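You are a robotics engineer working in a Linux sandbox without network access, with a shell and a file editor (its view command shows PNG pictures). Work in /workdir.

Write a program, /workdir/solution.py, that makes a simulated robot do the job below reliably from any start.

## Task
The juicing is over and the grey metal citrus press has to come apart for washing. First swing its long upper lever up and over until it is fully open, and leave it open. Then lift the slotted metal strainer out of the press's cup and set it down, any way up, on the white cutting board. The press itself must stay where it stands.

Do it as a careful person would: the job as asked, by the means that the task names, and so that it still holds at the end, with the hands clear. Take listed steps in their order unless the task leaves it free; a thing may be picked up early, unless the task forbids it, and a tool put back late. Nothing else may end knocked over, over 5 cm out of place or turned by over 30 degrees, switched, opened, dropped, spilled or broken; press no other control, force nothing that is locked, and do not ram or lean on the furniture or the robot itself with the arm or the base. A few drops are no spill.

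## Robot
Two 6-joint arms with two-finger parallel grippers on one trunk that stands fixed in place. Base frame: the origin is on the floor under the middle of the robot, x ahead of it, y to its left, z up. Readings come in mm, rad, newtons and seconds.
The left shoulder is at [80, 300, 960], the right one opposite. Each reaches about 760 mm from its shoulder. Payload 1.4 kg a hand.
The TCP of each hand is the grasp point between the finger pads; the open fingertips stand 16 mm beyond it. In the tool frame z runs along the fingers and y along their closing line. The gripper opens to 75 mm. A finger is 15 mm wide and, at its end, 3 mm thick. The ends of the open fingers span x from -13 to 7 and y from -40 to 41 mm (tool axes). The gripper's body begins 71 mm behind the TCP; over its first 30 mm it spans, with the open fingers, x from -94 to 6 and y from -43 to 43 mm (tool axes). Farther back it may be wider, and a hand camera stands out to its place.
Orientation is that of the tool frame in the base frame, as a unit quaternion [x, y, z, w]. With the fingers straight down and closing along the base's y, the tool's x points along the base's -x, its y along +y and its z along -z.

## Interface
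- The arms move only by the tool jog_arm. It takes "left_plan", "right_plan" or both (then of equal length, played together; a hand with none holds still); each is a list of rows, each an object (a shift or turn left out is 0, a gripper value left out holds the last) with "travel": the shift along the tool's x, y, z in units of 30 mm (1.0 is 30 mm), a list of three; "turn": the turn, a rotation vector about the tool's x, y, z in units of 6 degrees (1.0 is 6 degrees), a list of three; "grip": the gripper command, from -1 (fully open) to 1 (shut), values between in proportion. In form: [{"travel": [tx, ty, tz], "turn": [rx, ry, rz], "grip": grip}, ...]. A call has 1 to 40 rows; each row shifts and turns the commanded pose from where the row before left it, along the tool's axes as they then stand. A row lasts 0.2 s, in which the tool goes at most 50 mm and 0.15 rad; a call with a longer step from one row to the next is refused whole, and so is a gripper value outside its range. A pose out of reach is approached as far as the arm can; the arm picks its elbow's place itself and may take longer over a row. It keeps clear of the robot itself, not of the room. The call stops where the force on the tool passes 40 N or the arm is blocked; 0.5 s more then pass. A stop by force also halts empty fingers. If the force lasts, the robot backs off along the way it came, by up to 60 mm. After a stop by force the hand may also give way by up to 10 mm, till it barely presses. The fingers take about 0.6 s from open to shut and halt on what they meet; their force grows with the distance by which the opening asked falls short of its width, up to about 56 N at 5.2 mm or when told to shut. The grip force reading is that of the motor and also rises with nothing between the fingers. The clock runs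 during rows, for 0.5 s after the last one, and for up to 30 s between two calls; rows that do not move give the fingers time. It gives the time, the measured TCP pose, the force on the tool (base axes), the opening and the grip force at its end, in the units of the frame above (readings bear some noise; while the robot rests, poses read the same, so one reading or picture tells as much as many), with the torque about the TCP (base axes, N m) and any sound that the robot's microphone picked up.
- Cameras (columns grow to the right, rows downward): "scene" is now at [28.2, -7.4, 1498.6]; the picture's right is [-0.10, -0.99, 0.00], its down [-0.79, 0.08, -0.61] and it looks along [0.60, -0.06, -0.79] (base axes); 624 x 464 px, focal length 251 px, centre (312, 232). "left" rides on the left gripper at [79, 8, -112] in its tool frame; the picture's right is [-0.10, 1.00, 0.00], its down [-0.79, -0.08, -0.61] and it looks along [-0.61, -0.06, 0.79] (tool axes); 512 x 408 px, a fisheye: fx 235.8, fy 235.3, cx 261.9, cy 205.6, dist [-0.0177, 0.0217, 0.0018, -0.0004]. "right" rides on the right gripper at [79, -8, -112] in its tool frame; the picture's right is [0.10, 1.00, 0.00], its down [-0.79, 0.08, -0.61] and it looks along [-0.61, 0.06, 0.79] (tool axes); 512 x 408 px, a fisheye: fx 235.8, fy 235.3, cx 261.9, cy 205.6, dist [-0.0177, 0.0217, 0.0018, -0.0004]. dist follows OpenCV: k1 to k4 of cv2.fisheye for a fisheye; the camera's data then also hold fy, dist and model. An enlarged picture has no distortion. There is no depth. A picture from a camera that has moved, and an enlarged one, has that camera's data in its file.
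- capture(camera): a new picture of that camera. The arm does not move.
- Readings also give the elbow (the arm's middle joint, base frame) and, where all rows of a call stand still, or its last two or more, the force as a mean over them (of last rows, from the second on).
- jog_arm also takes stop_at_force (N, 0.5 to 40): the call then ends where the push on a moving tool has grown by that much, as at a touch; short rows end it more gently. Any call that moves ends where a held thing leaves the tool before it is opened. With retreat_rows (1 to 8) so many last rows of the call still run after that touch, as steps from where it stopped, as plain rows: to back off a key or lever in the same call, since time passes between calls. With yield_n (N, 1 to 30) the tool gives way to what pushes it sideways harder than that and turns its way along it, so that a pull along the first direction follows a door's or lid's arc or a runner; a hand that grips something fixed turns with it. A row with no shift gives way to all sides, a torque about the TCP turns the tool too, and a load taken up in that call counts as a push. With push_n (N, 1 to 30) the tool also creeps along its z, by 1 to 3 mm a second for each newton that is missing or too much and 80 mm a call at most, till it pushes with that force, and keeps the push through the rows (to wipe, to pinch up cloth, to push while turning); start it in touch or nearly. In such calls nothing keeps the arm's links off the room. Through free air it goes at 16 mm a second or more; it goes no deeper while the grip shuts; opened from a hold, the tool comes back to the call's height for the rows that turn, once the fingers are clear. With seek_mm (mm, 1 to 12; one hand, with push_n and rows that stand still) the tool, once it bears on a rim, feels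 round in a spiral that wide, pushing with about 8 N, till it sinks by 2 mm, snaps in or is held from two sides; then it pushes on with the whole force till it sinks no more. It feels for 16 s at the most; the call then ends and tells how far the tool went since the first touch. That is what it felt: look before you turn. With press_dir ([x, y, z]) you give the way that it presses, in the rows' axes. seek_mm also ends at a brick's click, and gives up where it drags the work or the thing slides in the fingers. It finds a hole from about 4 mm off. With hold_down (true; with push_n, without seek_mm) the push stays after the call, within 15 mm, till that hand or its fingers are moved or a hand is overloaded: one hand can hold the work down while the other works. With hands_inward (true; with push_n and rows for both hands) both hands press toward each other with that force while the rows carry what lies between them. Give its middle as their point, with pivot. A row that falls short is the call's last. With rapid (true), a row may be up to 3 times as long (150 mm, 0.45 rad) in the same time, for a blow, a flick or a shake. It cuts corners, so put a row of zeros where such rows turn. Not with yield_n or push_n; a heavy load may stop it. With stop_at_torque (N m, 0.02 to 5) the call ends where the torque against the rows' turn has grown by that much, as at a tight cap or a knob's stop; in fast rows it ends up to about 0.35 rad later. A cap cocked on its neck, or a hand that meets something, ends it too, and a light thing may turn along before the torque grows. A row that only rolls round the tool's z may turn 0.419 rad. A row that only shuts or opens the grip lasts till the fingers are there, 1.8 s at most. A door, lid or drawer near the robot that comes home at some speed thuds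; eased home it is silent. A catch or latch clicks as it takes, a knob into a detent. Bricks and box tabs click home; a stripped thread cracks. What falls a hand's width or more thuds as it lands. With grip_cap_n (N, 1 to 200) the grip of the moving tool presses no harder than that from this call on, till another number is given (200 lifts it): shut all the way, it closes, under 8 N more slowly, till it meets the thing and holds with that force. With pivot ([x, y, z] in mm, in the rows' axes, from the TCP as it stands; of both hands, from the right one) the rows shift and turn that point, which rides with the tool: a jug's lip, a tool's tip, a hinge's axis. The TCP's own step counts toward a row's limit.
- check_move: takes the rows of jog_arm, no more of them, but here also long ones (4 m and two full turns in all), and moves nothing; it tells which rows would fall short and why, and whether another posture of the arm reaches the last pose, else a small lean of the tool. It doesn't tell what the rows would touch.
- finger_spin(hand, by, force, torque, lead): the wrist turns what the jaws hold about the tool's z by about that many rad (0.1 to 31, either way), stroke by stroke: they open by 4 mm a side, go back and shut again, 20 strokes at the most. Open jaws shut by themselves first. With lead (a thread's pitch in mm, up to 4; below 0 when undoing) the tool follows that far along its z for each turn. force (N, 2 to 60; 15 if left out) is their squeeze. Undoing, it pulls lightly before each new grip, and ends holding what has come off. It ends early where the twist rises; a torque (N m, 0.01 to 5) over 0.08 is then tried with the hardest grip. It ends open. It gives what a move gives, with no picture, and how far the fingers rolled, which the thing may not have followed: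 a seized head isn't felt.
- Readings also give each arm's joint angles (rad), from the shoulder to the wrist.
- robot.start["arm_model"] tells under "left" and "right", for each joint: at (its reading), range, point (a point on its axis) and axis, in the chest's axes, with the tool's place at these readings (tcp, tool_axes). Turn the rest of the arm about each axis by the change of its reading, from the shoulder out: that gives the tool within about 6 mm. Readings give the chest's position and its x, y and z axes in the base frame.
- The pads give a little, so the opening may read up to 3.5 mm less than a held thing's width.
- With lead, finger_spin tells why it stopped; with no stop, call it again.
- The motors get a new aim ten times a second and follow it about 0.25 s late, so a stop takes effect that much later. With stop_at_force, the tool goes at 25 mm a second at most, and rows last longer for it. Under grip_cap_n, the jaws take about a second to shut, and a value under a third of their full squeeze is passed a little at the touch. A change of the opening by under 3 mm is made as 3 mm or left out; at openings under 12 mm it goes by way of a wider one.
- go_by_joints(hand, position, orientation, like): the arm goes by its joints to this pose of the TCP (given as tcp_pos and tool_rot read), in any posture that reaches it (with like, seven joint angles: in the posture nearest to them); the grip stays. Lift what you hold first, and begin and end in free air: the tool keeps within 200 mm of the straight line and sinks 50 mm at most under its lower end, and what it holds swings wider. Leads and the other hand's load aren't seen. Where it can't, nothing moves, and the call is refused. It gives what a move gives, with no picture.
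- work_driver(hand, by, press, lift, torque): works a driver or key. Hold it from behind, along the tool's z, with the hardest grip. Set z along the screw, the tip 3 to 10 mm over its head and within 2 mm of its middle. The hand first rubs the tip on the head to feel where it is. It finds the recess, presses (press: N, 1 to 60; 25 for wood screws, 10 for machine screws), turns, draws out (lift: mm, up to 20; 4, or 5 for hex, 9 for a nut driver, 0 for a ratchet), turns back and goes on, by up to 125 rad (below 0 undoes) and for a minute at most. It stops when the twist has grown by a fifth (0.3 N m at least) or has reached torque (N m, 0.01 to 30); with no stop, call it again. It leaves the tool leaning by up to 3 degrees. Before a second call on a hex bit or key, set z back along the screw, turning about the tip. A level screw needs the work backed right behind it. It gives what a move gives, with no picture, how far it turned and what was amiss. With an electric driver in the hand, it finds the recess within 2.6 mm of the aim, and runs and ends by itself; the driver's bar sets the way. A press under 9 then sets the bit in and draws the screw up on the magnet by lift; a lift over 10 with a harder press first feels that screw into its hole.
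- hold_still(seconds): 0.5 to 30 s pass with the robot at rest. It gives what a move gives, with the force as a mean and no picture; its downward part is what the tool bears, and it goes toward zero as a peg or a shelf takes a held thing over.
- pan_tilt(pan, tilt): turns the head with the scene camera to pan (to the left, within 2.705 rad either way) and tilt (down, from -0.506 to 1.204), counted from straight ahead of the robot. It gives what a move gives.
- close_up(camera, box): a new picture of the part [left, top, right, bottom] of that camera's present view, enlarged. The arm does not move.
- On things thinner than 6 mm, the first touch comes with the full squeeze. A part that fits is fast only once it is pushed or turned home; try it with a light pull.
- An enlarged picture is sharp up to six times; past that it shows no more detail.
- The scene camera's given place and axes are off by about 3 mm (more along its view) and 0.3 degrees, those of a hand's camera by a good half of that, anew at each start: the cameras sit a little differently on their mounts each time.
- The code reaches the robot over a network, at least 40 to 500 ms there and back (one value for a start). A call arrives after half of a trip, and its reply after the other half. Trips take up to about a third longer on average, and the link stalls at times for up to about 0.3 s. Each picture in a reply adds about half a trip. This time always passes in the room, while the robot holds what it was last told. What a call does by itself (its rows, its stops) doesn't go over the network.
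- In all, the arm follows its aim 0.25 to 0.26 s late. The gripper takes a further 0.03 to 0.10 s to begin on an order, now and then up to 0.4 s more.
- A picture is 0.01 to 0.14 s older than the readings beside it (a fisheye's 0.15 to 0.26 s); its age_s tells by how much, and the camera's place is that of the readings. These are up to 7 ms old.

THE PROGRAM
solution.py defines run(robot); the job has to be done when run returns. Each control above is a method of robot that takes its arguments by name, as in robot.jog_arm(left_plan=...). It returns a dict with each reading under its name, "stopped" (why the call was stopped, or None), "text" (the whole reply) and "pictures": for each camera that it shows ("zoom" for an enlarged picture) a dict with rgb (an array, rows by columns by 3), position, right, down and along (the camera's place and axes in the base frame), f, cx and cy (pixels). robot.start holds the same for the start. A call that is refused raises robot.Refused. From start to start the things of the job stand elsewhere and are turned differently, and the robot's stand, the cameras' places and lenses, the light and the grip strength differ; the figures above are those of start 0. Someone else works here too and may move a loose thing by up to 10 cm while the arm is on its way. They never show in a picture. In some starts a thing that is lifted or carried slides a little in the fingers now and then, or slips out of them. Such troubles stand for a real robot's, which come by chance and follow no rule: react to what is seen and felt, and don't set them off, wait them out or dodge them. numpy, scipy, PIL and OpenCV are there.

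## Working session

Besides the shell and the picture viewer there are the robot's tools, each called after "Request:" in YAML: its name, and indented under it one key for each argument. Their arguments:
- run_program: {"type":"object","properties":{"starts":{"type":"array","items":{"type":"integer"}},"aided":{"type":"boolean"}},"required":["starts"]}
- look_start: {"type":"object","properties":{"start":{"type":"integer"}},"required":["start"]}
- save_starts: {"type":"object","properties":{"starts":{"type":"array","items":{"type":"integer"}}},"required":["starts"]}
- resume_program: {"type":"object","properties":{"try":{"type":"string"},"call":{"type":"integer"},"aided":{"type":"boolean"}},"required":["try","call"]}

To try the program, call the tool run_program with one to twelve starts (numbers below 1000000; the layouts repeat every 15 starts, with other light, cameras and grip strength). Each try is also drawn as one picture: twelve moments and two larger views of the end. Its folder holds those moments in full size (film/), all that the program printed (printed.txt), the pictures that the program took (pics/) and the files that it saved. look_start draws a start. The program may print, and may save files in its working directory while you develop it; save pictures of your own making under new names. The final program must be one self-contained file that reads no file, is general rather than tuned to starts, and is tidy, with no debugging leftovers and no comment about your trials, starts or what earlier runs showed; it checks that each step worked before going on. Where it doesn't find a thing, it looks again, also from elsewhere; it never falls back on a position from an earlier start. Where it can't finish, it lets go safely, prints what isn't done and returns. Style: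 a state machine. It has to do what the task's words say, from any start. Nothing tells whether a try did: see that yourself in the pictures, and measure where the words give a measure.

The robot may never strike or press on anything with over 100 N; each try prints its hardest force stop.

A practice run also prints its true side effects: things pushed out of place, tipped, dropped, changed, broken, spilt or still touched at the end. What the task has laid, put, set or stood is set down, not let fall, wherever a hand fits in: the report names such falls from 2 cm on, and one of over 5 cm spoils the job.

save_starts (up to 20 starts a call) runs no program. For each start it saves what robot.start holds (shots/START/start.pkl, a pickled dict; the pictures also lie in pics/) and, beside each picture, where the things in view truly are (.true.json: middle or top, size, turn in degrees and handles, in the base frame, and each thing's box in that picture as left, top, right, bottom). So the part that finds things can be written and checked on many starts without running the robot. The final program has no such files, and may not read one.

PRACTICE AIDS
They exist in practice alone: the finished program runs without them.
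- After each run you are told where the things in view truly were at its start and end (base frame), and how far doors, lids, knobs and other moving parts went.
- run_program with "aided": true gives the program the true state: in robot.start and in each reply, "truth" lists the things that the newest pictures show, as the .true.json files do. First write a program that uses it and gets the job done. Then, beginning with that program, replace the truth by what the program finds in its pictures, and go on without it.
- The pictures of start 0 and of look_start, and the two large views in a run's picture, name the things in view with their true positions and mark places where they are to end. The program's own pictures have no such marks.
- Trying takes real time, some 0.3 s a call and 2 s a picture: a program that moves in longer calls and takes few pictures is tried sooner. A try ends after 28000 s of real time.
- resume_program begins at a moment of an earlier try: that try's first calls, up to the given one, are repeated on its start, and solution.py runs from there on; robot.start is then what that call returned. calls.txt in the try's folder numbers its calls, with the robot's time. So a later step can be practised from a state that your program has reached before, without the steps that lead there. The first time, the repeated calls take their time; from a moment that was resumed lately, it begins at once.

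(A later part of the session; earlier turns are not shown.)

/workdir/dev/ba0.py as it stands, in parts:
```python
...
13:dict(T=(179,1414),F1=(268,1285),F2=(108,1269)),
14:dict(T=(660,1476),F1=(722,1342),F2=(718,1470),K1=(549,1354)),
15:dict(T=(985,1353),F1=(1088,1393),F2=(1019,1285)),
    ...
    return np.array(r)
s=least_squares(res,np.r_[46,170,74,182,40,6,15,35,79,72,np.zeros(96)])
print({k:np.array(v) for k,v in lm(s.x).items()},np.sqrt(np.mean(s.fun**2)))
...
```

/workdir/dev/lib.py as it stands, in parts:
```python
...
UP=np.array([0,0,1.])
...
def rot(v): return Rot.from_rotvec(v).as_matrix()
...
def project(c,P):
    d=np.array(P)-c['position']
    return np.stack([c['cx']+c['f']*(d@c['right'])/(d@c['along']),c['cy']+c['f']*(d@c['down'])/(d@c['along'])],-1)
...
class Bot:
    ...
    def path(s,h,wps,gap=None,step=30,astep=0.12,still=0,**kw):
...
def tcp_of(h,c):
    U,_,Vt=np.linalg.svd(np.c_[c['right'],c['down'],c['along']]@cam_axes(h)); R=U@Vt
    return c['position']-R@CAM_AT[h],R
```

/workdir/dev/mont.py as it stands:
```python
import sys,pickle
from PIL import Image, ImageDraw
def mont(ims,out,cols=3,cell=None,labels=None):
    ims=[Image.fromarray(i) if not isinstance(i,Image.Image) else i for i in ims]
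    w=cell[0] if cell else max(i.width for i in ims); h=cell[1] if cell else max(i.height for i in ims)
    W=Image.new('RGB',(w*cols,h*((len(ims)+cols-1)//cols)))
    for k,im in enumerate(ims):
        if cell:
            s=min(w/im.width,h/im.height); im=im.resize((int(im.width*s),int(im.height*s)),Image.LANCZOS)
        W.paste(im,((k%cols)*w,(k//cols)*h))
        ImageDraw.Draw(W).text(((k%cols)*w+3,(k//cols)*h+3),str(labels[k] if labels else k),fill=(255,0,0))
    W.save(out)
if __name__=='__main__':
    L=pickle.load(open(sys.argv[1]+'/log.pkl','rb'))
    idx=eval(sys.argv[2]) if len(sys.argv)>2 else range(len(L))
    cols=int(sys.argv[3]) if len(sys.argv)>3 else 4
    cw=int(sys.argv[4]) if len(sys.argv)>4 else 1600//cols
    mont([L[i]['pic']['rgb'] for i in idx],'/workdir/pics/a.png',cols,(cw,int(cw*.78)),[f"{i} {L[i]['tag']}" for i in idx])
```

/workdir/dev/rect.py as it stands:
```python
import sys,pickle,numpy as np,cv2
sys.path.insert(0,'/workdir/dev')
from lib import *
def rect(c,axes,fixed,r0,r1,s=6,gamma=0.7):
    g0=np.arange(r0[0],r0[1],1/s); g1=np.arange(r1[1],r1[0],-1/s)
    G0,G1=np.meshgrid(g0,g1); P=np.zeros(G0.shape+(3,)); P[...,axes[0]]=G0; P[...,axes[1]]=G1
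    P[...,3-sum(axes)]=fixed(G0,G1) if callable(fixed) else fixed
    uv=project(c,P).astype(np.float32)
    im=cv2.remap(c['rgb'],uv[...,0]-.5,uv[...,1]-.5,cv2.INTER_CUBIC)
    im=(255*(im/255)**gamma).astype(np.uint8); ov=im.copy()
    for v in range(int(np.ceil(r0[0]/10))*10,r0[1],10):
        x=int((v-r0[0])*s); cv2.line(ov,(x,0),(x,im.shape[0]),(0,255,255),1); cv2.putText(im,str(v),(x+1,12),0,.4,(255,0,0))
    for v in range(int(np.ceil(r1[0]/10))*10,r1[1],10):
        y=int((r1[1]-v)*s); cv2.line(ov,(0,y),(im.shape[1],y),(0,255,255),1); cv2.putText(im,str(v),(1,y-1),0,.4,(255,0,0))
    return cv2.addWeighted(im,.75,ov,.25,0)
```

```bash
cd /workdir; sed -i "s/14:dict(T=(660,1476),F1=(722,1342),F2=(718,1470),K1=(549,1354))/14:dict(T=(660,1476),F2=(722,1342),F1=(718,1470))/; s/np.zeros(96)\])/np.zeros(96)],loss='soft_l1')/" dev/ba0.py
python3 dev/ba0.py && python3 - <<'EOF'
import sys; sys.path.insert(0,'/workdir/dev')
from rect import *
cams=pickle.load(open('/workdir/dev/cams0.pkl','rb'))
A=rect(cams[8],(0,2),0,(-20,200),(-10,125),5)
B=rect(cams[9],(0,2),lambda U,Z:-(34+Z/9),(-20,200),(-10,125),5)
cv2.imwrite('/workdir/pics/b.png',np.vstack([A,B])[...,::-1])
EOF
```

```text
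{'P1': array([  0. , -44.7,  92. ]), 'T': array([186.3,   0. ,  72.3]), 'F1': array([182.1, -37.8,   7.9]), 'F2': array([182.1,  37.8,   7.9]), 'K1': array([  5.6, -33.7,   0. ]), 'H': array([77.1,  0. , 69.9])} 0.617967234246602
1 ('left', 'zoom', (-27, 45, 0)) [-1.1  3.3 -4.1] [ 1.7  2.3 -0.2]
2 ('left', 'zoom', (-27, 30, 0)) [-1.7  1.6 -6.8] [2.  1.7 0.3]
3 ('left', 'zoom', (-27, 50, 90)) [ 2.1  0.6 -4.2] [ 2.6  1.9 -2.1]
4 ('left', 'zoom', (-27, 35, 90)) [ 3.8  0.6 -4.8] [ 3.   1.8 -1.7]
5 ('left', 'zoom', (-50, 45, -90)) [-2.9  0.2 -2.9] [-0.2  1.1 -1.3]
6 ('left', 'zoom', (-5, 40, 60)) [ 2.2  3.  -6. ] [ 3.3  1.8 -1.1]
7 ('left', 'zoom', (-60, 35, -60)) [-1.3  2.4  0.9] [-1.1  0.7 -1.2]
8 ('left', 'zoom', (-27, 10, -90)) [ 6.4 -1.1 -8.2] [ 2.3  3.1 -0.7]
9 ('left', 'zoom', (-27, 10, 90)) [ 6.4 -0.4 -7.7] [ 3.1  0.5 -1.3]
10 ('right', 'zoom', (40, 40, 0)) [1.9 0.1 0.9] [ 0.5  0.6 -0.8]
11 ('right', 'zoom', (63, 40, 0)) [-5.4 -8.2  6. ] [ 2.7 -0.4 -0.5]
12 ('right', 'zoom', (63, 40, 90)) [-0.9 -2.   0.1] [ 1.1  0.3 -0.7]
13 ('right', 'zoom', (63, 35, 0)) [-2.7  0.4  3. ] [ 0.7 -0.2 -0.9]
14 ('right', 'zoom', (80, 35, -55)) [-2.1  8.3  0.8] [0.  0.7 1.2]
15 ('right', 'zoom', (25, 40, -70)) [-1.5  3.7 -3.4] [-0.1  0.   1.1]
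16 ('right', 'zoom', (10, 35, 60)) [ 0.3 -2.7  1.8] [0.3 1.5 0.5]
```

View /workdir/pics/b.png

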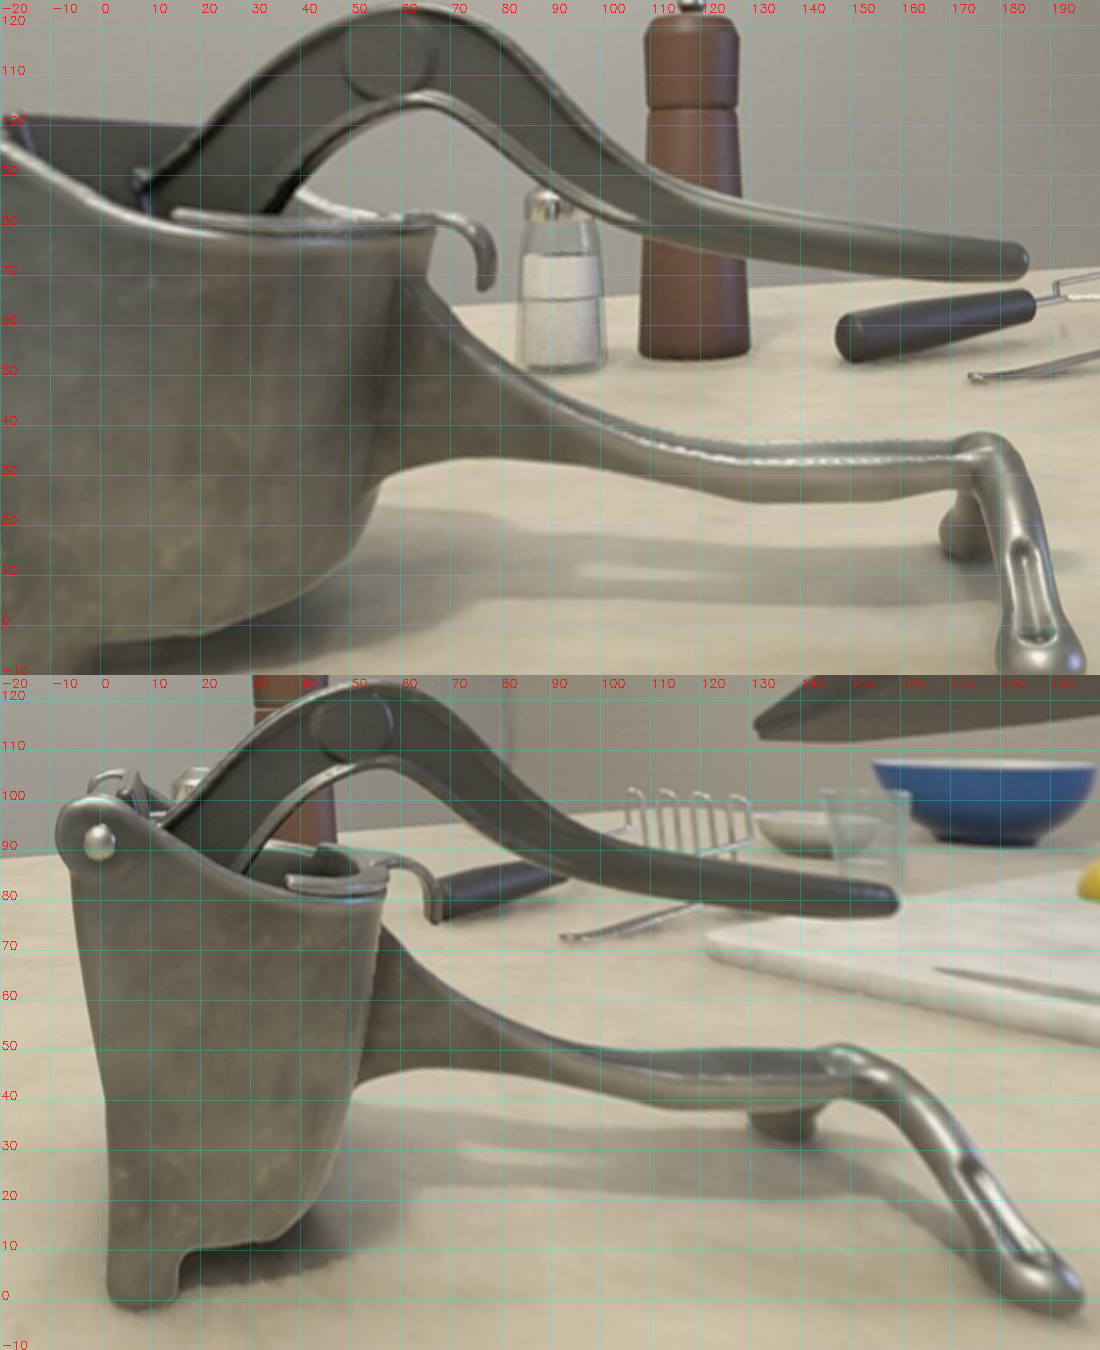

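```bash
cd /workdir; cat > dev/mfit.py <<'EOF'
import sys,pickle,numpy as np,cv2,json
sys.path.insert(0,'/workdir/dev')
from lib import *
from scipy import ndimage, sparse
from scipy.sparse.linalg import spsolve
k=np.arange(260)+.5; zz=1-2*k/260; ph=np.pi*(1+5**.5)*k
BALL=np.c_[np.sqrt(1-zz**2)*np.cos(ph),zz,np.sqrt(1-zz**2)*np.sin(ph)]
t=np.linspace(0,2*np.pi,40,endpoint=False); c_,s_,o_=np.cos(t),np.sin(t),0*t
BALL=np.vstack([BALL[::2],np.c_[c_,s_,o_],np.c_[c_,o_,s_],np.c_[o_,c_,s_]])
def lever_rot(deg): return rot([0,-np.radians(deg),0])
PIV=np.array([0,0,92.])
class Model:
    """tables: name -> (kind, moving offset or None, nodes)"""
    def __init__(s,tables):
        s.tables=tables; s.x=np.concatenate([np.array(v[2],float) for v in tables.values()]); s.parts=[]; n=0; s.span={}
        for name,(kind,mov,nodes) in tables.items():
            ids=list(range(n,n+len(nodes))); n+=len(nodes); s.span[name]=ids
            groups=[ids] if 'hull' in kind else [ids[i:i+2] for i in range(len(ids)-1)]
            for g in groups:
                for sides in ([(1,),(-1,)] if 'pair' in kind else [(1,-1)]):
                    node=np.concatenate([np.full(len(BALL),i) for i in g for _ in sides])
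                    sg=np.concatenate([np.full(len(BALL),sd) for i in g for sd in sides])
                    s.parts.append((name,mov,node,sg,np.tile(BALL,(len(g)*len(sides),1))))
    def verts(s,part,deg):
        name,mov,node,sg,B=part; X=s.x[node]
        V=X[:,:3]*np.c_[np.ones_like(sg),sg,np.ones_like(sg)]+X[:,3:]*B
        Rm=np.eye(3)
        if mov is not None: Rm=lever_rot(deg-mov); V=(V-PIV)@Rm.T+PIV
        return V,Rm
    def outline(s,c,deg,step=4,hide=None,jac=False):
        H,W=c['rgb'].shape[:2]; mask=np.zeros((H,W),np.uint8); out=[]
        for part in s.parts:
            V,Rm=s.verts(part,deg)
            if ((V-c['position'])@c['along']).min()<15: continue
            uv=project(c,V).astype(np.float32); h=cv2.convexHull(uv,returnPoints=False)[:,0]
            cv2.fillConvexPoly(mask,np.round((uv[h]-.5)*16).astype(np.int32),1,shift=4)
            h2=np.roll(h,-1); e=uv[h2]-uv[h]; ln=np.linalg.norm(e,axis=1)+1e-9; cs=np.r_[0,np.cumsum(ln)]
            d=np.arange(step/2,cs[-1],step); i=np.searchsorted(cs,d)-1; w=((d-cs[i])/ln[i])[:,None]
            n=np.c_[e[i,1],-e[i,0]]/ln[i,None]
            z0=(V[h[i]]-c['position'])@c['along']; z1=(V[h2[i]]-c['position'])@c['along']
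            w=w*z0[:,None]/(w*z0[:,None]+(1-w)*z1[:,None])
            P=V[h[i]]*(1-w)+V[h2[i]]*w
            J=None
            if jac:
                J=np.zeros((len(P),3,s.x.size),np.float32); ar=np.arange(len(P))
                for hh,ww in((h[i],1-w[:,0]),(h2[i],w[:,0])):
                    nd,sg,B=part[2][hh],part[3][hh],part[4][hh]
                    for k in range(3):
                        J[ar,:,nd*6+k]+=(ww*(sg if k==1 else 1))[:,None]*Rm[:,k]
                        J[ar,:,nd*6+3+k]+=(ww*B[:,k])[:,None]*Rm[:,k]
            out.append((P,n,J,np.full(len(P),part[1] is not None)))
        P=np.vstack([o[0] for o in out]); n=np.vstack([o[1] for o in out]); mv=np.concatenate([o[3] for o in out])
        uv=project(c,P); ok=(uv>3).all(1)&(uv<[W-3,H-3]).all(1)
        for dd in (1.5,4):
            q=np.clip((uv+n*dd).astype(int),0,[W-1,H-1]); ok&=mask[q[:,1],q[:,0]]==0
            if hide is not None: ok&=hide[q[:,1],q[:,0]]==0
        return P[ok],n[ok],(np.vstack([o[2] for o in out])[ok] if jac else None),mv[ok],mask
def edges(img,uv,n,rng):
    s=np.arange(-rng-1,rng+1.01,.5); t=np.c_[-n[:,1],n[:,0]]; prof=0
    for k in (-1.5,0,1.5):
        q=((uv+t*k-.5)[:,None]+n[:,None]*s[None,:,None]).astype(np.float32)
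        prof=prof+cv2.remap(img,q[...,0],q[...,1],cv2.INTER_LINEAR,borderMode=cv2.BORDER_REPLICATE)/3
    g=(prof[:,4:]-prof[:,:-4]); s=s[2:-2]
    sc=g*np.exp(-.5*(s/rng)**2); i=np.clip(sc.argmax(1),1,len(s)-2); ar=np.arange(len(i))
    a,b,c=g[ar,i-1],g[ar,i],g[ar,i+1]
    return s[i]+.5*np.clip(.5*(a-c)/np.minimum(a-2*b+c,-1e-6),-1,1),b
def prep(c):
    g=c['rgb'].astype(np.float32)@np.array([.55,.35,.1],np.float32)
    return cv2.GaussianBlur(np.sqrt(g/np.percentile(g,80)),(0,0),.8)
def dproj(c,P,n):
    d=P-c['position']; z=d@c['along']; x=d@c['right']/z; y=d@c['down']/z
    return c['f']/z[:,None]*(n[:,:1]*(c['right']-x[:,None]*c['along'])+n[:,1:]*(c['down']-y[:,None]*c['along']))
def moved(c,d,ctr):
    """the model moves by d about ctr: the camera moves the other way"""
    R=rot(d[3:]).T; c=dict(c); c['position']=R@(c['position']-ctr-d[:3])+ctr
    for k in('right','down','along'): c[k]=R@c[k]
    return c
def draw(M,c,deg,rng=4):
    im=cv2.resize(c['rgb'],None,fx=2,fy=2,interpolation=cv2.INTER_CUBIC); P,n,*_=M.outline(c,deg)
    uv=project(c,P); o,st=edges(prep(c),uv,n,rng)
    for p,oo,ss in zip(uv,o,st): cv2.circle(im,tuple(int(v) for v in p*2),2,(0,255,0) if abs(oo)<1.2 and ss>.03 else (255,0,0),-1)
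    return im
T0=dict(
cup=('hull',None,[(4,31,12,3,3,3),(26,5,22,26,28,13),(28,5,45,30,32,10),(30,5,78,36,37,2),(0,39,78,3,3,3)]),
cheek=('pair hull',None,[(0,42,92,8.5,2.5,8.5),(22,41,78,4,2,4),(3,37,55,3,2,3)]),
roller=('hull',None,[(0,38,92,7,2,7)]),
leg=('pair',None,[(7,33,4,7,3,4),(8,33,14,7,3,4)]),
handle=('chain',None,[(58,1,49,4,3,20),(71,1,46,4,3,12),(88,1,40,5,3.5,7),(105,3,34,5,4,5),(130,6,31,5,5,5),(155,6,31,5,5,5),(172,5,32,4,4,4)]),
arch=('pair',None,[(177,2,32,6,6,6),(179,14,28,6,6,6),(181,26,19,6,6,6),(182,33,11,6,6,6)]),
toe=('pair hull',None,[(182,38,6.5,8,9,6.5)]),
tab=('chain',None,[(62,4.5,81,1.3,1,1.3),(70,4.5,81,1.3,1,1.3),(75.5,4.5,77,1.3,1,1.3),(77,4.5,69,1.3,1,1.3)]),
lever=('chain',0,[(20,3,84,10,2,10),(38,3,101,9,2,9),(52,3,112,9,2,9),(63,3,115,9,2,9),(76,3,109,8.5,2,8.5),(90,3,96,7,2.5,7),(105,4,85,5.5,3,5.5),(125,6,79,5,4,5),(150,8,75,4.5,4,4.5),(170,7,73,4,4,4),(182,4,72.5,3.5,3,3.5)]),
plate=('hull',143,[(-3,35,102,3,3,3),(-3,3,138,3,31,28)]),
)
def bundle(M,views,x0,sched,prior=3.,fixscale=True):
    ctr=np.array([70,0,50.]); N=M.x.size
    for rng,free in sched:
        nv=len(views); Hh=np.zeros((N+7*nv,)*2); g=np.zeros(N+7*nv); stats=[]
        for vi,v in enumerate(views):
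            c=v['c']; v.setdefault('img',prep(c)); P,n,JM,mv,_=M.outline(c,v['deg'],jac=free)
            o,st=edges(v['img'],project(c,P),n,rng); G=dproj(c,P,n)
            w=np.clip(st/.1,0,1)**2/(1+(o/(rng/4))**2)**2/(rng/4)**2
            dl=np.cross([0,-np.pi/180,0],P-PIV)*mv[:,None]
            J=np.c_[G,np.cross(P-ctr,G),(G*dl).sum(1)*v.get('freedeg',0)]; idx=np.arange(N+7*vi,N+7*vi+7)
            if free: J=np.c_[np.einsum('ni,nij->nj',G,JM),J]; idx=np.r_[np.arange(N),idx]
            Hh[np.ix_(idx,idx)]+=J.T@(J*w[:,None]); g[idx]+=J.T@(w*o); stats.append(np.mean((abs(o)<1.2)&(st>.03)))
            i7=np.arange(N+7*vi,N+7*vi+7); Hh[i7,i7]+=np.r_[[1/9]*3,[1/.03**2]*3,1]
            if v.get('stiff'):
                i2=i7[3:5]; Hh[i2,i2]+=1/.001**2
        pw=np.full(N,1/prior**2)*20
        for name,nd,cols in (('roller',0,(0,2)),('cheek',0,(0,2)),('toe',0,(0,2,5))):
            for cc in cols: pw[M.span[name][nd]*6+cc]=1e5
        Hh[np.arange(N),np.arange(N)]+=pw+10; g[:N]+=pw*(x0-M.x).ravel()
        d=np.linalg.solve(Hh,g)
        if free:
            M.x=M.x+d[:N].reshape(-1,6); M.x[:,3:]=np.maximum(M.x[:,3:],.5); M.x[:,1]=np.maximum(M.x[:,1],0)
        for vi,v in enumerate(views):
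            v['c']=moved(v['c'],d[N+7*vi:N+7*vi+6],ctr); v['deg']+=d[N+7*vi+6]
        print(rng,free,np.round(np.mean(stats),3),np.round(stats,2))
def local(c,O,yaw):
    yaw=np.radians(yaw); u=-np.array([np.cos(yaw),np.sin(yaw),0]); F=np.c_[u,np.cross(UP,u),UP]
    return dict(c,position=(c['position']-O)@F,right=c['right']@F,down=c['down']@F,along=c['along']@F)
EOF
cat > dev/m1.py <<'EOF'
from mfit import *
from mont import mont
np.set_printoptions(suppress=True,precision=1,linewidth=220)
cams=pickle.load(open('/workdir/dev/cams0.pkl','rb'))
views=[dict(c=cams[i],deg=0) for i in cams]
O=np.array([550,112,910.])
views.append(dict(c=local(pickle.load(open('/workdir/runs/006_start4/log.pkl','rb'))[0]['pic'],O,63),deg=0,stiff=1))
M=Model(T0); x0=M.x.copy()
bundle(M,views,x0,[(14,0),(10,0),(8,0),(6,0),(6,1),(5,1),(4,1),(4,1),(3,1),(3,1),(3,1)])
for n,ids in M.span.items(): print(n); print(M.x[ids])
pickle.dump((M.x,views),open('/workdir/dev/m1.pkl','wb'))
mont([draw(M,views[i]['c'],views[i]['deg']) for i in (0,2,5,7,8,10,11,14,16)],'/workdir/pics/a.png',3,(560,560))
EOF
cd dev; time python3 m1.py
```

```text
14 0 0.163 [0.1 0.1 0.1 0.2 0.2 0.1 0.1 0.4 0.3 0.3 0.1 0.1 0.2 0.1 0.1 0.2 0.1]
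10 0 0.283 [0.3 0.4 0.2 0.2 0.4 0.3 0.3 0.4 0.5 0.3 0.1 0.3 0.2 0.2 0.2 0.3 0.2]
8 0 0.333 [0.3 0.5 0.2 0.3 0.4 0.3 0.3 0.5 0.5 0.3 0.2 0.3 0.2 0.3 0.3 0.4 0.3]
6 0 0.372 [0.4 0.5 0.3 0.3 0.4 0.4 0.4 0.5 0.5 0.3 0.2 0.3 0.2 0.3 0.3 0.4 0.3]
6 1 0.385 [0.4 0.5 0.3 0.4 0.4 0.4 0.5 0.5 0.5 0.3 0.2 0.4 0.3 0.3 0.4 0.4 0.3]
5 1 0.462 [0.5 0.6 0.4 0.5 0.5 0.5 0.6 0.6 0.6 0.4 0.3 0.4 0.3 0.4 0.4 0.5 0.4]
4 1 0.504 [0.6 0.7 0.5 0.5 0.5 0.5 0.6 0.6 0.7 0.4 0.3 0.5 0.4 0.4 0.5 0.6 0.4]
4 1 0.525 [0.6 0.7 0.5 0.6 0.6 0.5 0.6 0.7 0.7 0.4 0.4 0.5 0.4 0.4 0.5 0.6 0.5]
3 1 0.557 [0.6 0.7 0.5 0.6 0.6 0.6 0.7 0.7 0.7 0.5 0.4 0.5 0.4 0.4 0.5 0.6 0.5]
3 1 0.574 [0.6 0.7 0.5 0.6 0.6 0.6 0.7 0.7 0.7 0.5 0.5 0.5 0.5 0.4 0.5 0.6 0.5]
3 1 0.587 [0.6 0.7 0.5 0.6 0.6 0.6 0.7 0.7 0.7 0.5 0.5 0.5 0.5 0.5 0.5 0.7 0.5]
cup
[[ 4.4 31.2 12.   2.6  3.3  3. ]
 [26.   5.3 21.8 25.9 28.2 13.1]
 [27.9  5.6 45.  29.8 32.7 10. ]
 [29.7  5.5 77.9 35.5 37.5  2.2]
 [-0.3 39.1 78.1  3.2  3.   3.1]]
cheek
[[ 0.  42.4 92.   9.   2.2  8.1]
 [22.2 41.  78.2  4.1  1.8  4.1]
 [ 2.  38.3 54.6  3.8  2.6  3.1]]
roller
[[ 0.  38.  92.   7.1  2.   6.2]]
leg
[[ 7.5 33.6  3.2  6.7  3.8  4.3]
 [ 8.1 33.4 14.3  6.9  3.5  4.1]]
handle
[[ 58.    1.4  49.5   4.    3.1  19.7]
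 [ 71.5   1.9  46.3   4.1   3.1  12.2]
 [ 88.1   1.3  40.2   5.    3.1   7. ]
 [105.6   2.1  35.2   5.2   3.4   4.3]
 [129.8   5.5  30.5   5.1   4.7   4.3]
 [154.8   6.2  31.    5.2   5.    4.6]
 [172.    4.8  32.3   4.    3.9   3.3]]
arch
[[177.5   1.9  31.7   6.2   6.1   6.3]
 [179.3  14.3  28.3   5.4   5.8   4.9]
 [180.2  25.9  19.    5.1   5.1   4.5]
 [181.6  33.1  11.    5.7   6.2   6.1]]
toe
[[182.   37.6   6.5   7.7   9.6   6.5]]
tab
[[62.   4.7 80.8  1.3  1.1  1.3]
 [70.3  4.6 81.1  1.3  1.   1. ]
 [76.1  4.4 76.9  1.   1.   1. ]
 [76.9  3.9 68.8  1.4  0.9  1.4]]
lever
[[ 20.1   3.1  83.9  10.    2.   10. ]
 [ 37.9   3.4 101.3   9.4   1.9   9.7]
 [ 52.    3.2 112.    9.3   1.5   9.1]
 [ 62.9   3.4 114.4   9.3   1.4   9.5]
 [ 76.7   3.8 109.3   9.    2.    9.4]
 [ 90.7   4.3  96.1   7.5   3.    8.1]
 [105.    5.   85.6   6.5   3.2   6.2]
 [125.1   5.8  79.6   5.4   3.9   5.2]
 [150.6   7.5  75.5   4.8   3.5   4.7]
 [169.4   6.9  73.2   4.5   3.4   4.3]
 [182.1   3.6  72.4   3.4   3.3   3.8]]
plate
[[ -3.  35. 102.   3.   3.   3.]
 [ -3.   3. 138.   3.  31.  28.]]
real	0m4.783s
user	0m6.609s
sys	0m0.237s
```

```bash
cd /workdir/dev; sed -i 's/\[(14,0),(10,0).*\])/[(16,0)]*3+[(10,0)]*3+[(10,1)]*8+[(6,1)]*12+[(4,1)]*10+[(3,1)]*6)/' m1.py; python3 m1.py | tail -50 | head -12
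```

```text
cup
[[ 4.7 32.1 11.9  2.4  4.2  3. ]
 [25.4  6.2 21.6 26.  29.2 13.1]
 [28.2  6.4 44.8 29.8 33.4 10. ]
 [29.9  6.9 78.2 35.2 39.1  2. ]
 [ 0.4 39.3 78.1  2.6  3.4  3.1]]
cheek
[[-0.  43.  92.   9.2  2.4  7.7]
 [22.4 41.  78.5  4.3  1.8  4.4]
 [ 1.8 38.8 54.3  3.9  3.   3.3]]
roller
[[-0.  38.  92.   7.4  2.   6.2]]
```

View /workdir/pics/a.png

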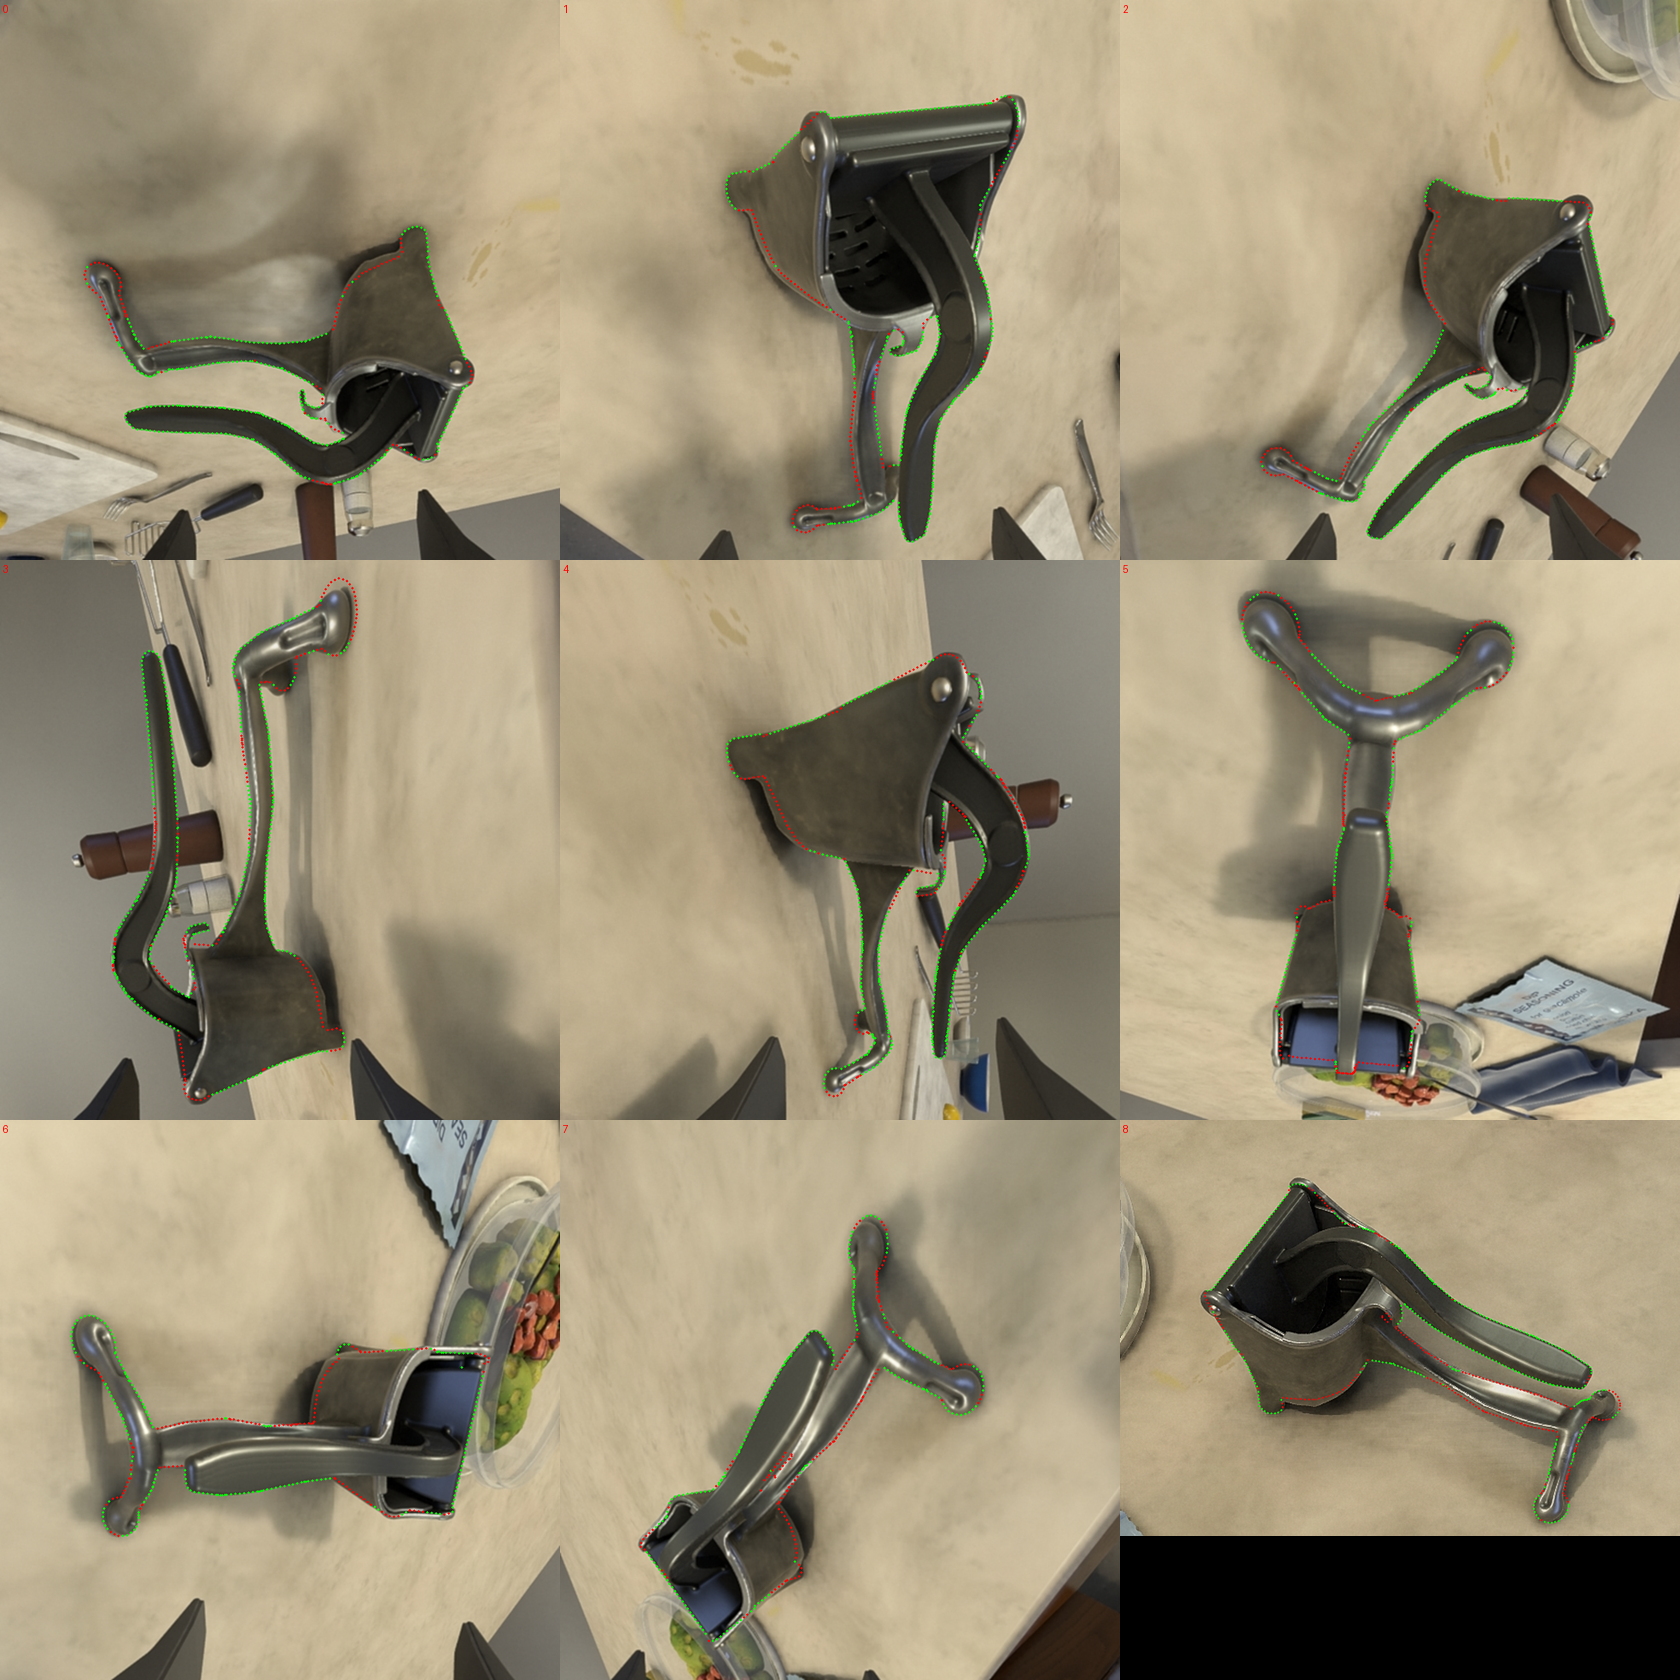

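```bash
cd /workdir/dev; cat >> mfit.py <<'EOF'
def prep(c,k=None):
    k=KCH if k is None else k
    f=np.sqrt(c['rgb'].astype(np.float32)+4); f/=np.percentile(f.reshape(-1,3),75,axis=0).astype(np.float32)
    return cv2.GaussianBlur(f@np.array([.5+k,.5,-k],np.float32),(0,0),.8)
KCH=1.0
def coarse(M,c,deg,ctr,sig,rng=np.random.default_rng(0)):
    img=prep(c); P,n,*_=M.outline(c,deg,step=8); uv=project(c,P)
    Js=[]
    for e in np.eye(2):
        G=dproj(c,P,np.tile(e,(len(P),1))); Js.append(np.c_[G,np.cross(P-ctr,G)])
    mean=np.zeros(6); C=np.diag(np.array(sig)**2.)
    for s,N in ((8,5000),(6,2000),(4,1500),(3,1000),(2,1000)):
        b=cv2.GaussianBlur(img,(0,0),s); gx=cv2.Sobel(b,cv2.CV_32F,1,0)*s/8; gy=cv2.Sobel(b,cv2.CV_32F,0,1)*s/8
        D=rng.multivariate_normal(mean,C,N); X=(uv[:,0]+D@Js[0].T-.5).astype(np.float32); Y=(uv[:,1]+D@Js[1].T-.5).astype(np.float32)
        g=cv2.remap(gx,X,Y,cv2.INTER_LINEAR)*n[:,0]+cv2.remap(gy,X,Y,cv2.INTER_LINEAR)*n[:,1]
        sc=np.tanh(g/.08).mean(1)-.004*((D/sig)**2).sum(1); best=D[np.argsort(-sc)[:N//40]]
        mean=best[:10].mean(0); C=np.cov(best.T)*1.5
    return moved(c,mean,ctr)
EOF
cat > m2.py <<'EOF'
import mfit
from mfit import *
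from mont import mont
np.set_printoptions(suppress=True,precision=1,linewidth=220)
x,views=pickle.load(open('/workdir/dev/m1.pkl','rb'))
M=Model(T0); M.x=x
for k in (0,.5,1,1.5,2.5):
    tot=[]
    for v in views:
        c=v['c'];P,n,*_=M.outline(c,0); o,st=edges(prep(c,k),project(c,P),n,8); tot.append(np.mean((abs(o)<1.5)&(st>.03)))
    print(k,np.round(np.mean(tot),3))
T={n:(v[0],v[1],M.x[M.span[n]].tolist()) for n,v in T0.items()}
T['cup']=('hull',None,[(4.7,32,10,2.4,4,3),(28,18,20,20,17,12),(30,2,26,24,20,14),(34,17,48,22,22,10),(36,2,48,23,20,10),(37,19,79,25,24,2),(40,2,79,25,25,2),(0.4,39.3,78,2.6,3.4,3)])
T['roller']=('hull',None,[(0,38,92,7,2,7),(5,36,94,5,2,5)])
for v in views: v.pop('img')
O=np.array([550,112,910.])
def add(run,sel,deg,O,yaw):
    for l in pickle.load(open(f'/workdir/runs/{run}/log.pkl','rb')):
        if l['tag'][1]=='zoom' and sel(l['tag']):
            c=local(l['pic'],O,yaw); sc=l['tag'][0]=='scene'
            ctr=np.array([70,0,50.]) if sc else tcp_of(l['tag'][0],c)[0]
            views.append(dict(c=coarse(M,c,deg,ctr,[5,5,5]+[.01 if sc else .05]*3),deg=deg,stiff=sc))
add('005_start1',lambda t:t[0]!='scene',143,O,64)
add('003_start1',lambda t:t[2] in('open','out'),143,O,64)
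import json
for f in ('001','005','014','016'):
    c={k:(np.array(v) if isinstance(v,list) else v) for k,v in json.load(open(f'/workdir/runs/002_start1/pics/{f}_zoom.json')).items()}
    c['rgb']=cv2.imread(f'/workdir/runs/002_start1/pics/{f}_zoom.png')[...,::-1].copy(); c=local(c,O,63); sc=f=='001'
    ctr=np.array([70,0,50.]) if sc else tcp_of('left' if f=='005' else 'right',c)[0]
    views.append(dict(c=coarse(M,c,0,ctr,[5,5,5]+[.01 if sc else .05]*3),deg=0,stiff=sc))
M=Model(T); x0=M.x.copy()
bundle(M,views,x0,[(16,0)]*3+[(10,0)]*3+[(10,1)]*8+[(6,1)]*12+[(4,1)]*10+[(3,1)]*4)
for n,ids in M.span.items(): print(n); print(M.x[ids])
pickle.dump(({n:(v[0],v[1],M.x[M.span[n]].tolist()) for n,v in T.items()},views),open('/workdir/dev/m2.pkl','wb'))
mont([draw(M,views[i]['c'],views[i]['deg']) for i in (17,19,20,21,22,24,26,28,29)],'/workdir/pics/a.png',3,(520,520))
EOF
python3 m2.py > m2.log; head -6 m2.log; tail -56 m2.log
```

```text
0 0.668
0.5 0.676
1 0.672
1.5 0.665
2.5 0.649
16 0 0.459 [0.7 0.7 0.6 0.7 0.7 0.7 0.6 0.6 0.6 0.5 0.5 0.5 0.5 0.5 0.5 0.6 0.5 0.1 0.2 0.3 0.2 0.2 0.4 0.5 0.3 0.2 0.1 0.5 0.4 0.5]
3 1 0.654 [0.8 0.8 0.7 0.8 0.8 0.8 0.8 0.8 0.7 0.6 0.7 0.7 0.8 0.7 0.7 0.8 0.6 0.5 0.5 0.7 0.6 0.5 0.6 0.6 0.5 0.3 0.4 0.7 0.6 0.7]
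3 1 0.653 [0.8 0.7 0.7 0.8 0.8 0.8 0.8 0.8 0.7 0.6 0.7 0.7 0.8 0.7 0.7 0.8 0.6 0.5 0.5 0.7 0.6 0.5 0.6 0.6 0.5 0.3 0.4 0.7 0.6 0.7]
cup
[[ 5.3 32.7 10.1  2.7  5.   3. ]
 [27.6 18.3 19.6 19.4 17.3 12.7]
 [30.2  2.  25.9 24.2 20.  14. ]
 [33.3 16.7 48.2 21.4 21.9 10. ]
 [36.   2.  48.  23.  20.  10. ]
 [36.3 20.1 78.2 24.4 25.3  1.6]
 [40.3  2.2 79.  25.3 25.1  1.6]
 [ 0.4 38.5 79.5  2.3  3.   4.3]]
cheek
[[-0.  43.6 92.   9.5  1.3  7.6]
 [23.4 42.5 80.1  4.8  2.4  5.3]
 [ 1.9 39.3 53.4  3.7  2.8  4.1]]
roller
[[ 0.  38.2 92.   7.6  1.9  5.7]
 [ 5.1 35.3 94.5  4.7  1.8  5.6]]
leg
[[ 8.4 34.3  1.7  6.9  5.6  3. ]
 [ 8.2 34.  14.9  6.5  4.3  4.2]]
handle
[[ 59.1   2.6  51.5   4.4   3.3  20.7]
 [ 71.9   2.7  46.1   4.6   3.2  11.8]
 [ 87.7   2.7  40.4   4.8   1.7   6.7]
 [106.6   2.8  35.    5.9   2.6   4.1]
 [130.    4.8  31.    5.2   4.5   4.7]
 [154.3   6.2  31.6   6.    4.3   4.7]
 [172.    4.7  33.1   4.    3.7   3.5]]
arch
[[178.5   2.7  31.9   5.6   6.3   6.6]
 [180.2  14.9  27.9   5.4   6.6   4.2]
 [180.9  25.2  19.2   5.1   5.1   4.5]
 [181.5  33.7  11.3   5.4   5.2   5.1]]
toe
[[182.   37.7   6.5   9.   10.    6.5]]
tab
[[62.5  5.7 81.6  1.3  1.6  1.8]
 [71.1  4.  80.5  1.8  0.9  0.9]
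 [76.4  4.5 75.9  0.7  0.9  0.6]
 [76.7  3.2 68.6  1.2  0.8  1.8]]
lever
[[ 20.7   3.7  83.4  10.9   2.   10.7]
 [ 38.4   4.6 102.8   8.9   1.7  10.6]
 [ 52.1   4.5 111.2  10.    1.5  10.7]
 [ 64.    5.6 114.4  10.9   0.5   9.4]
 [ 75.8   4.4 109.7   8.7   2.1   9.6]
 [ 92.    4.9  94.7   7.8   2.8   7.6]
 [105.4   5.3  85.5   7.4   3.1   6. ]
 [124.8   6.4  79.7   5.6   3.    5.1]
 [150.9   7.8  75.8   5.7   3.2   4.7]
 [168.5   7.5  73.8   5.    2.6   4.4]
 [182.5   3.2  72.8   3.4   3.9   3.9]]
plate
[[ -3.   34.4 101.7   3.1   2.2   3.1]
 [ -2.5   3.2 137.5   3.   31.1  27.3]]
```

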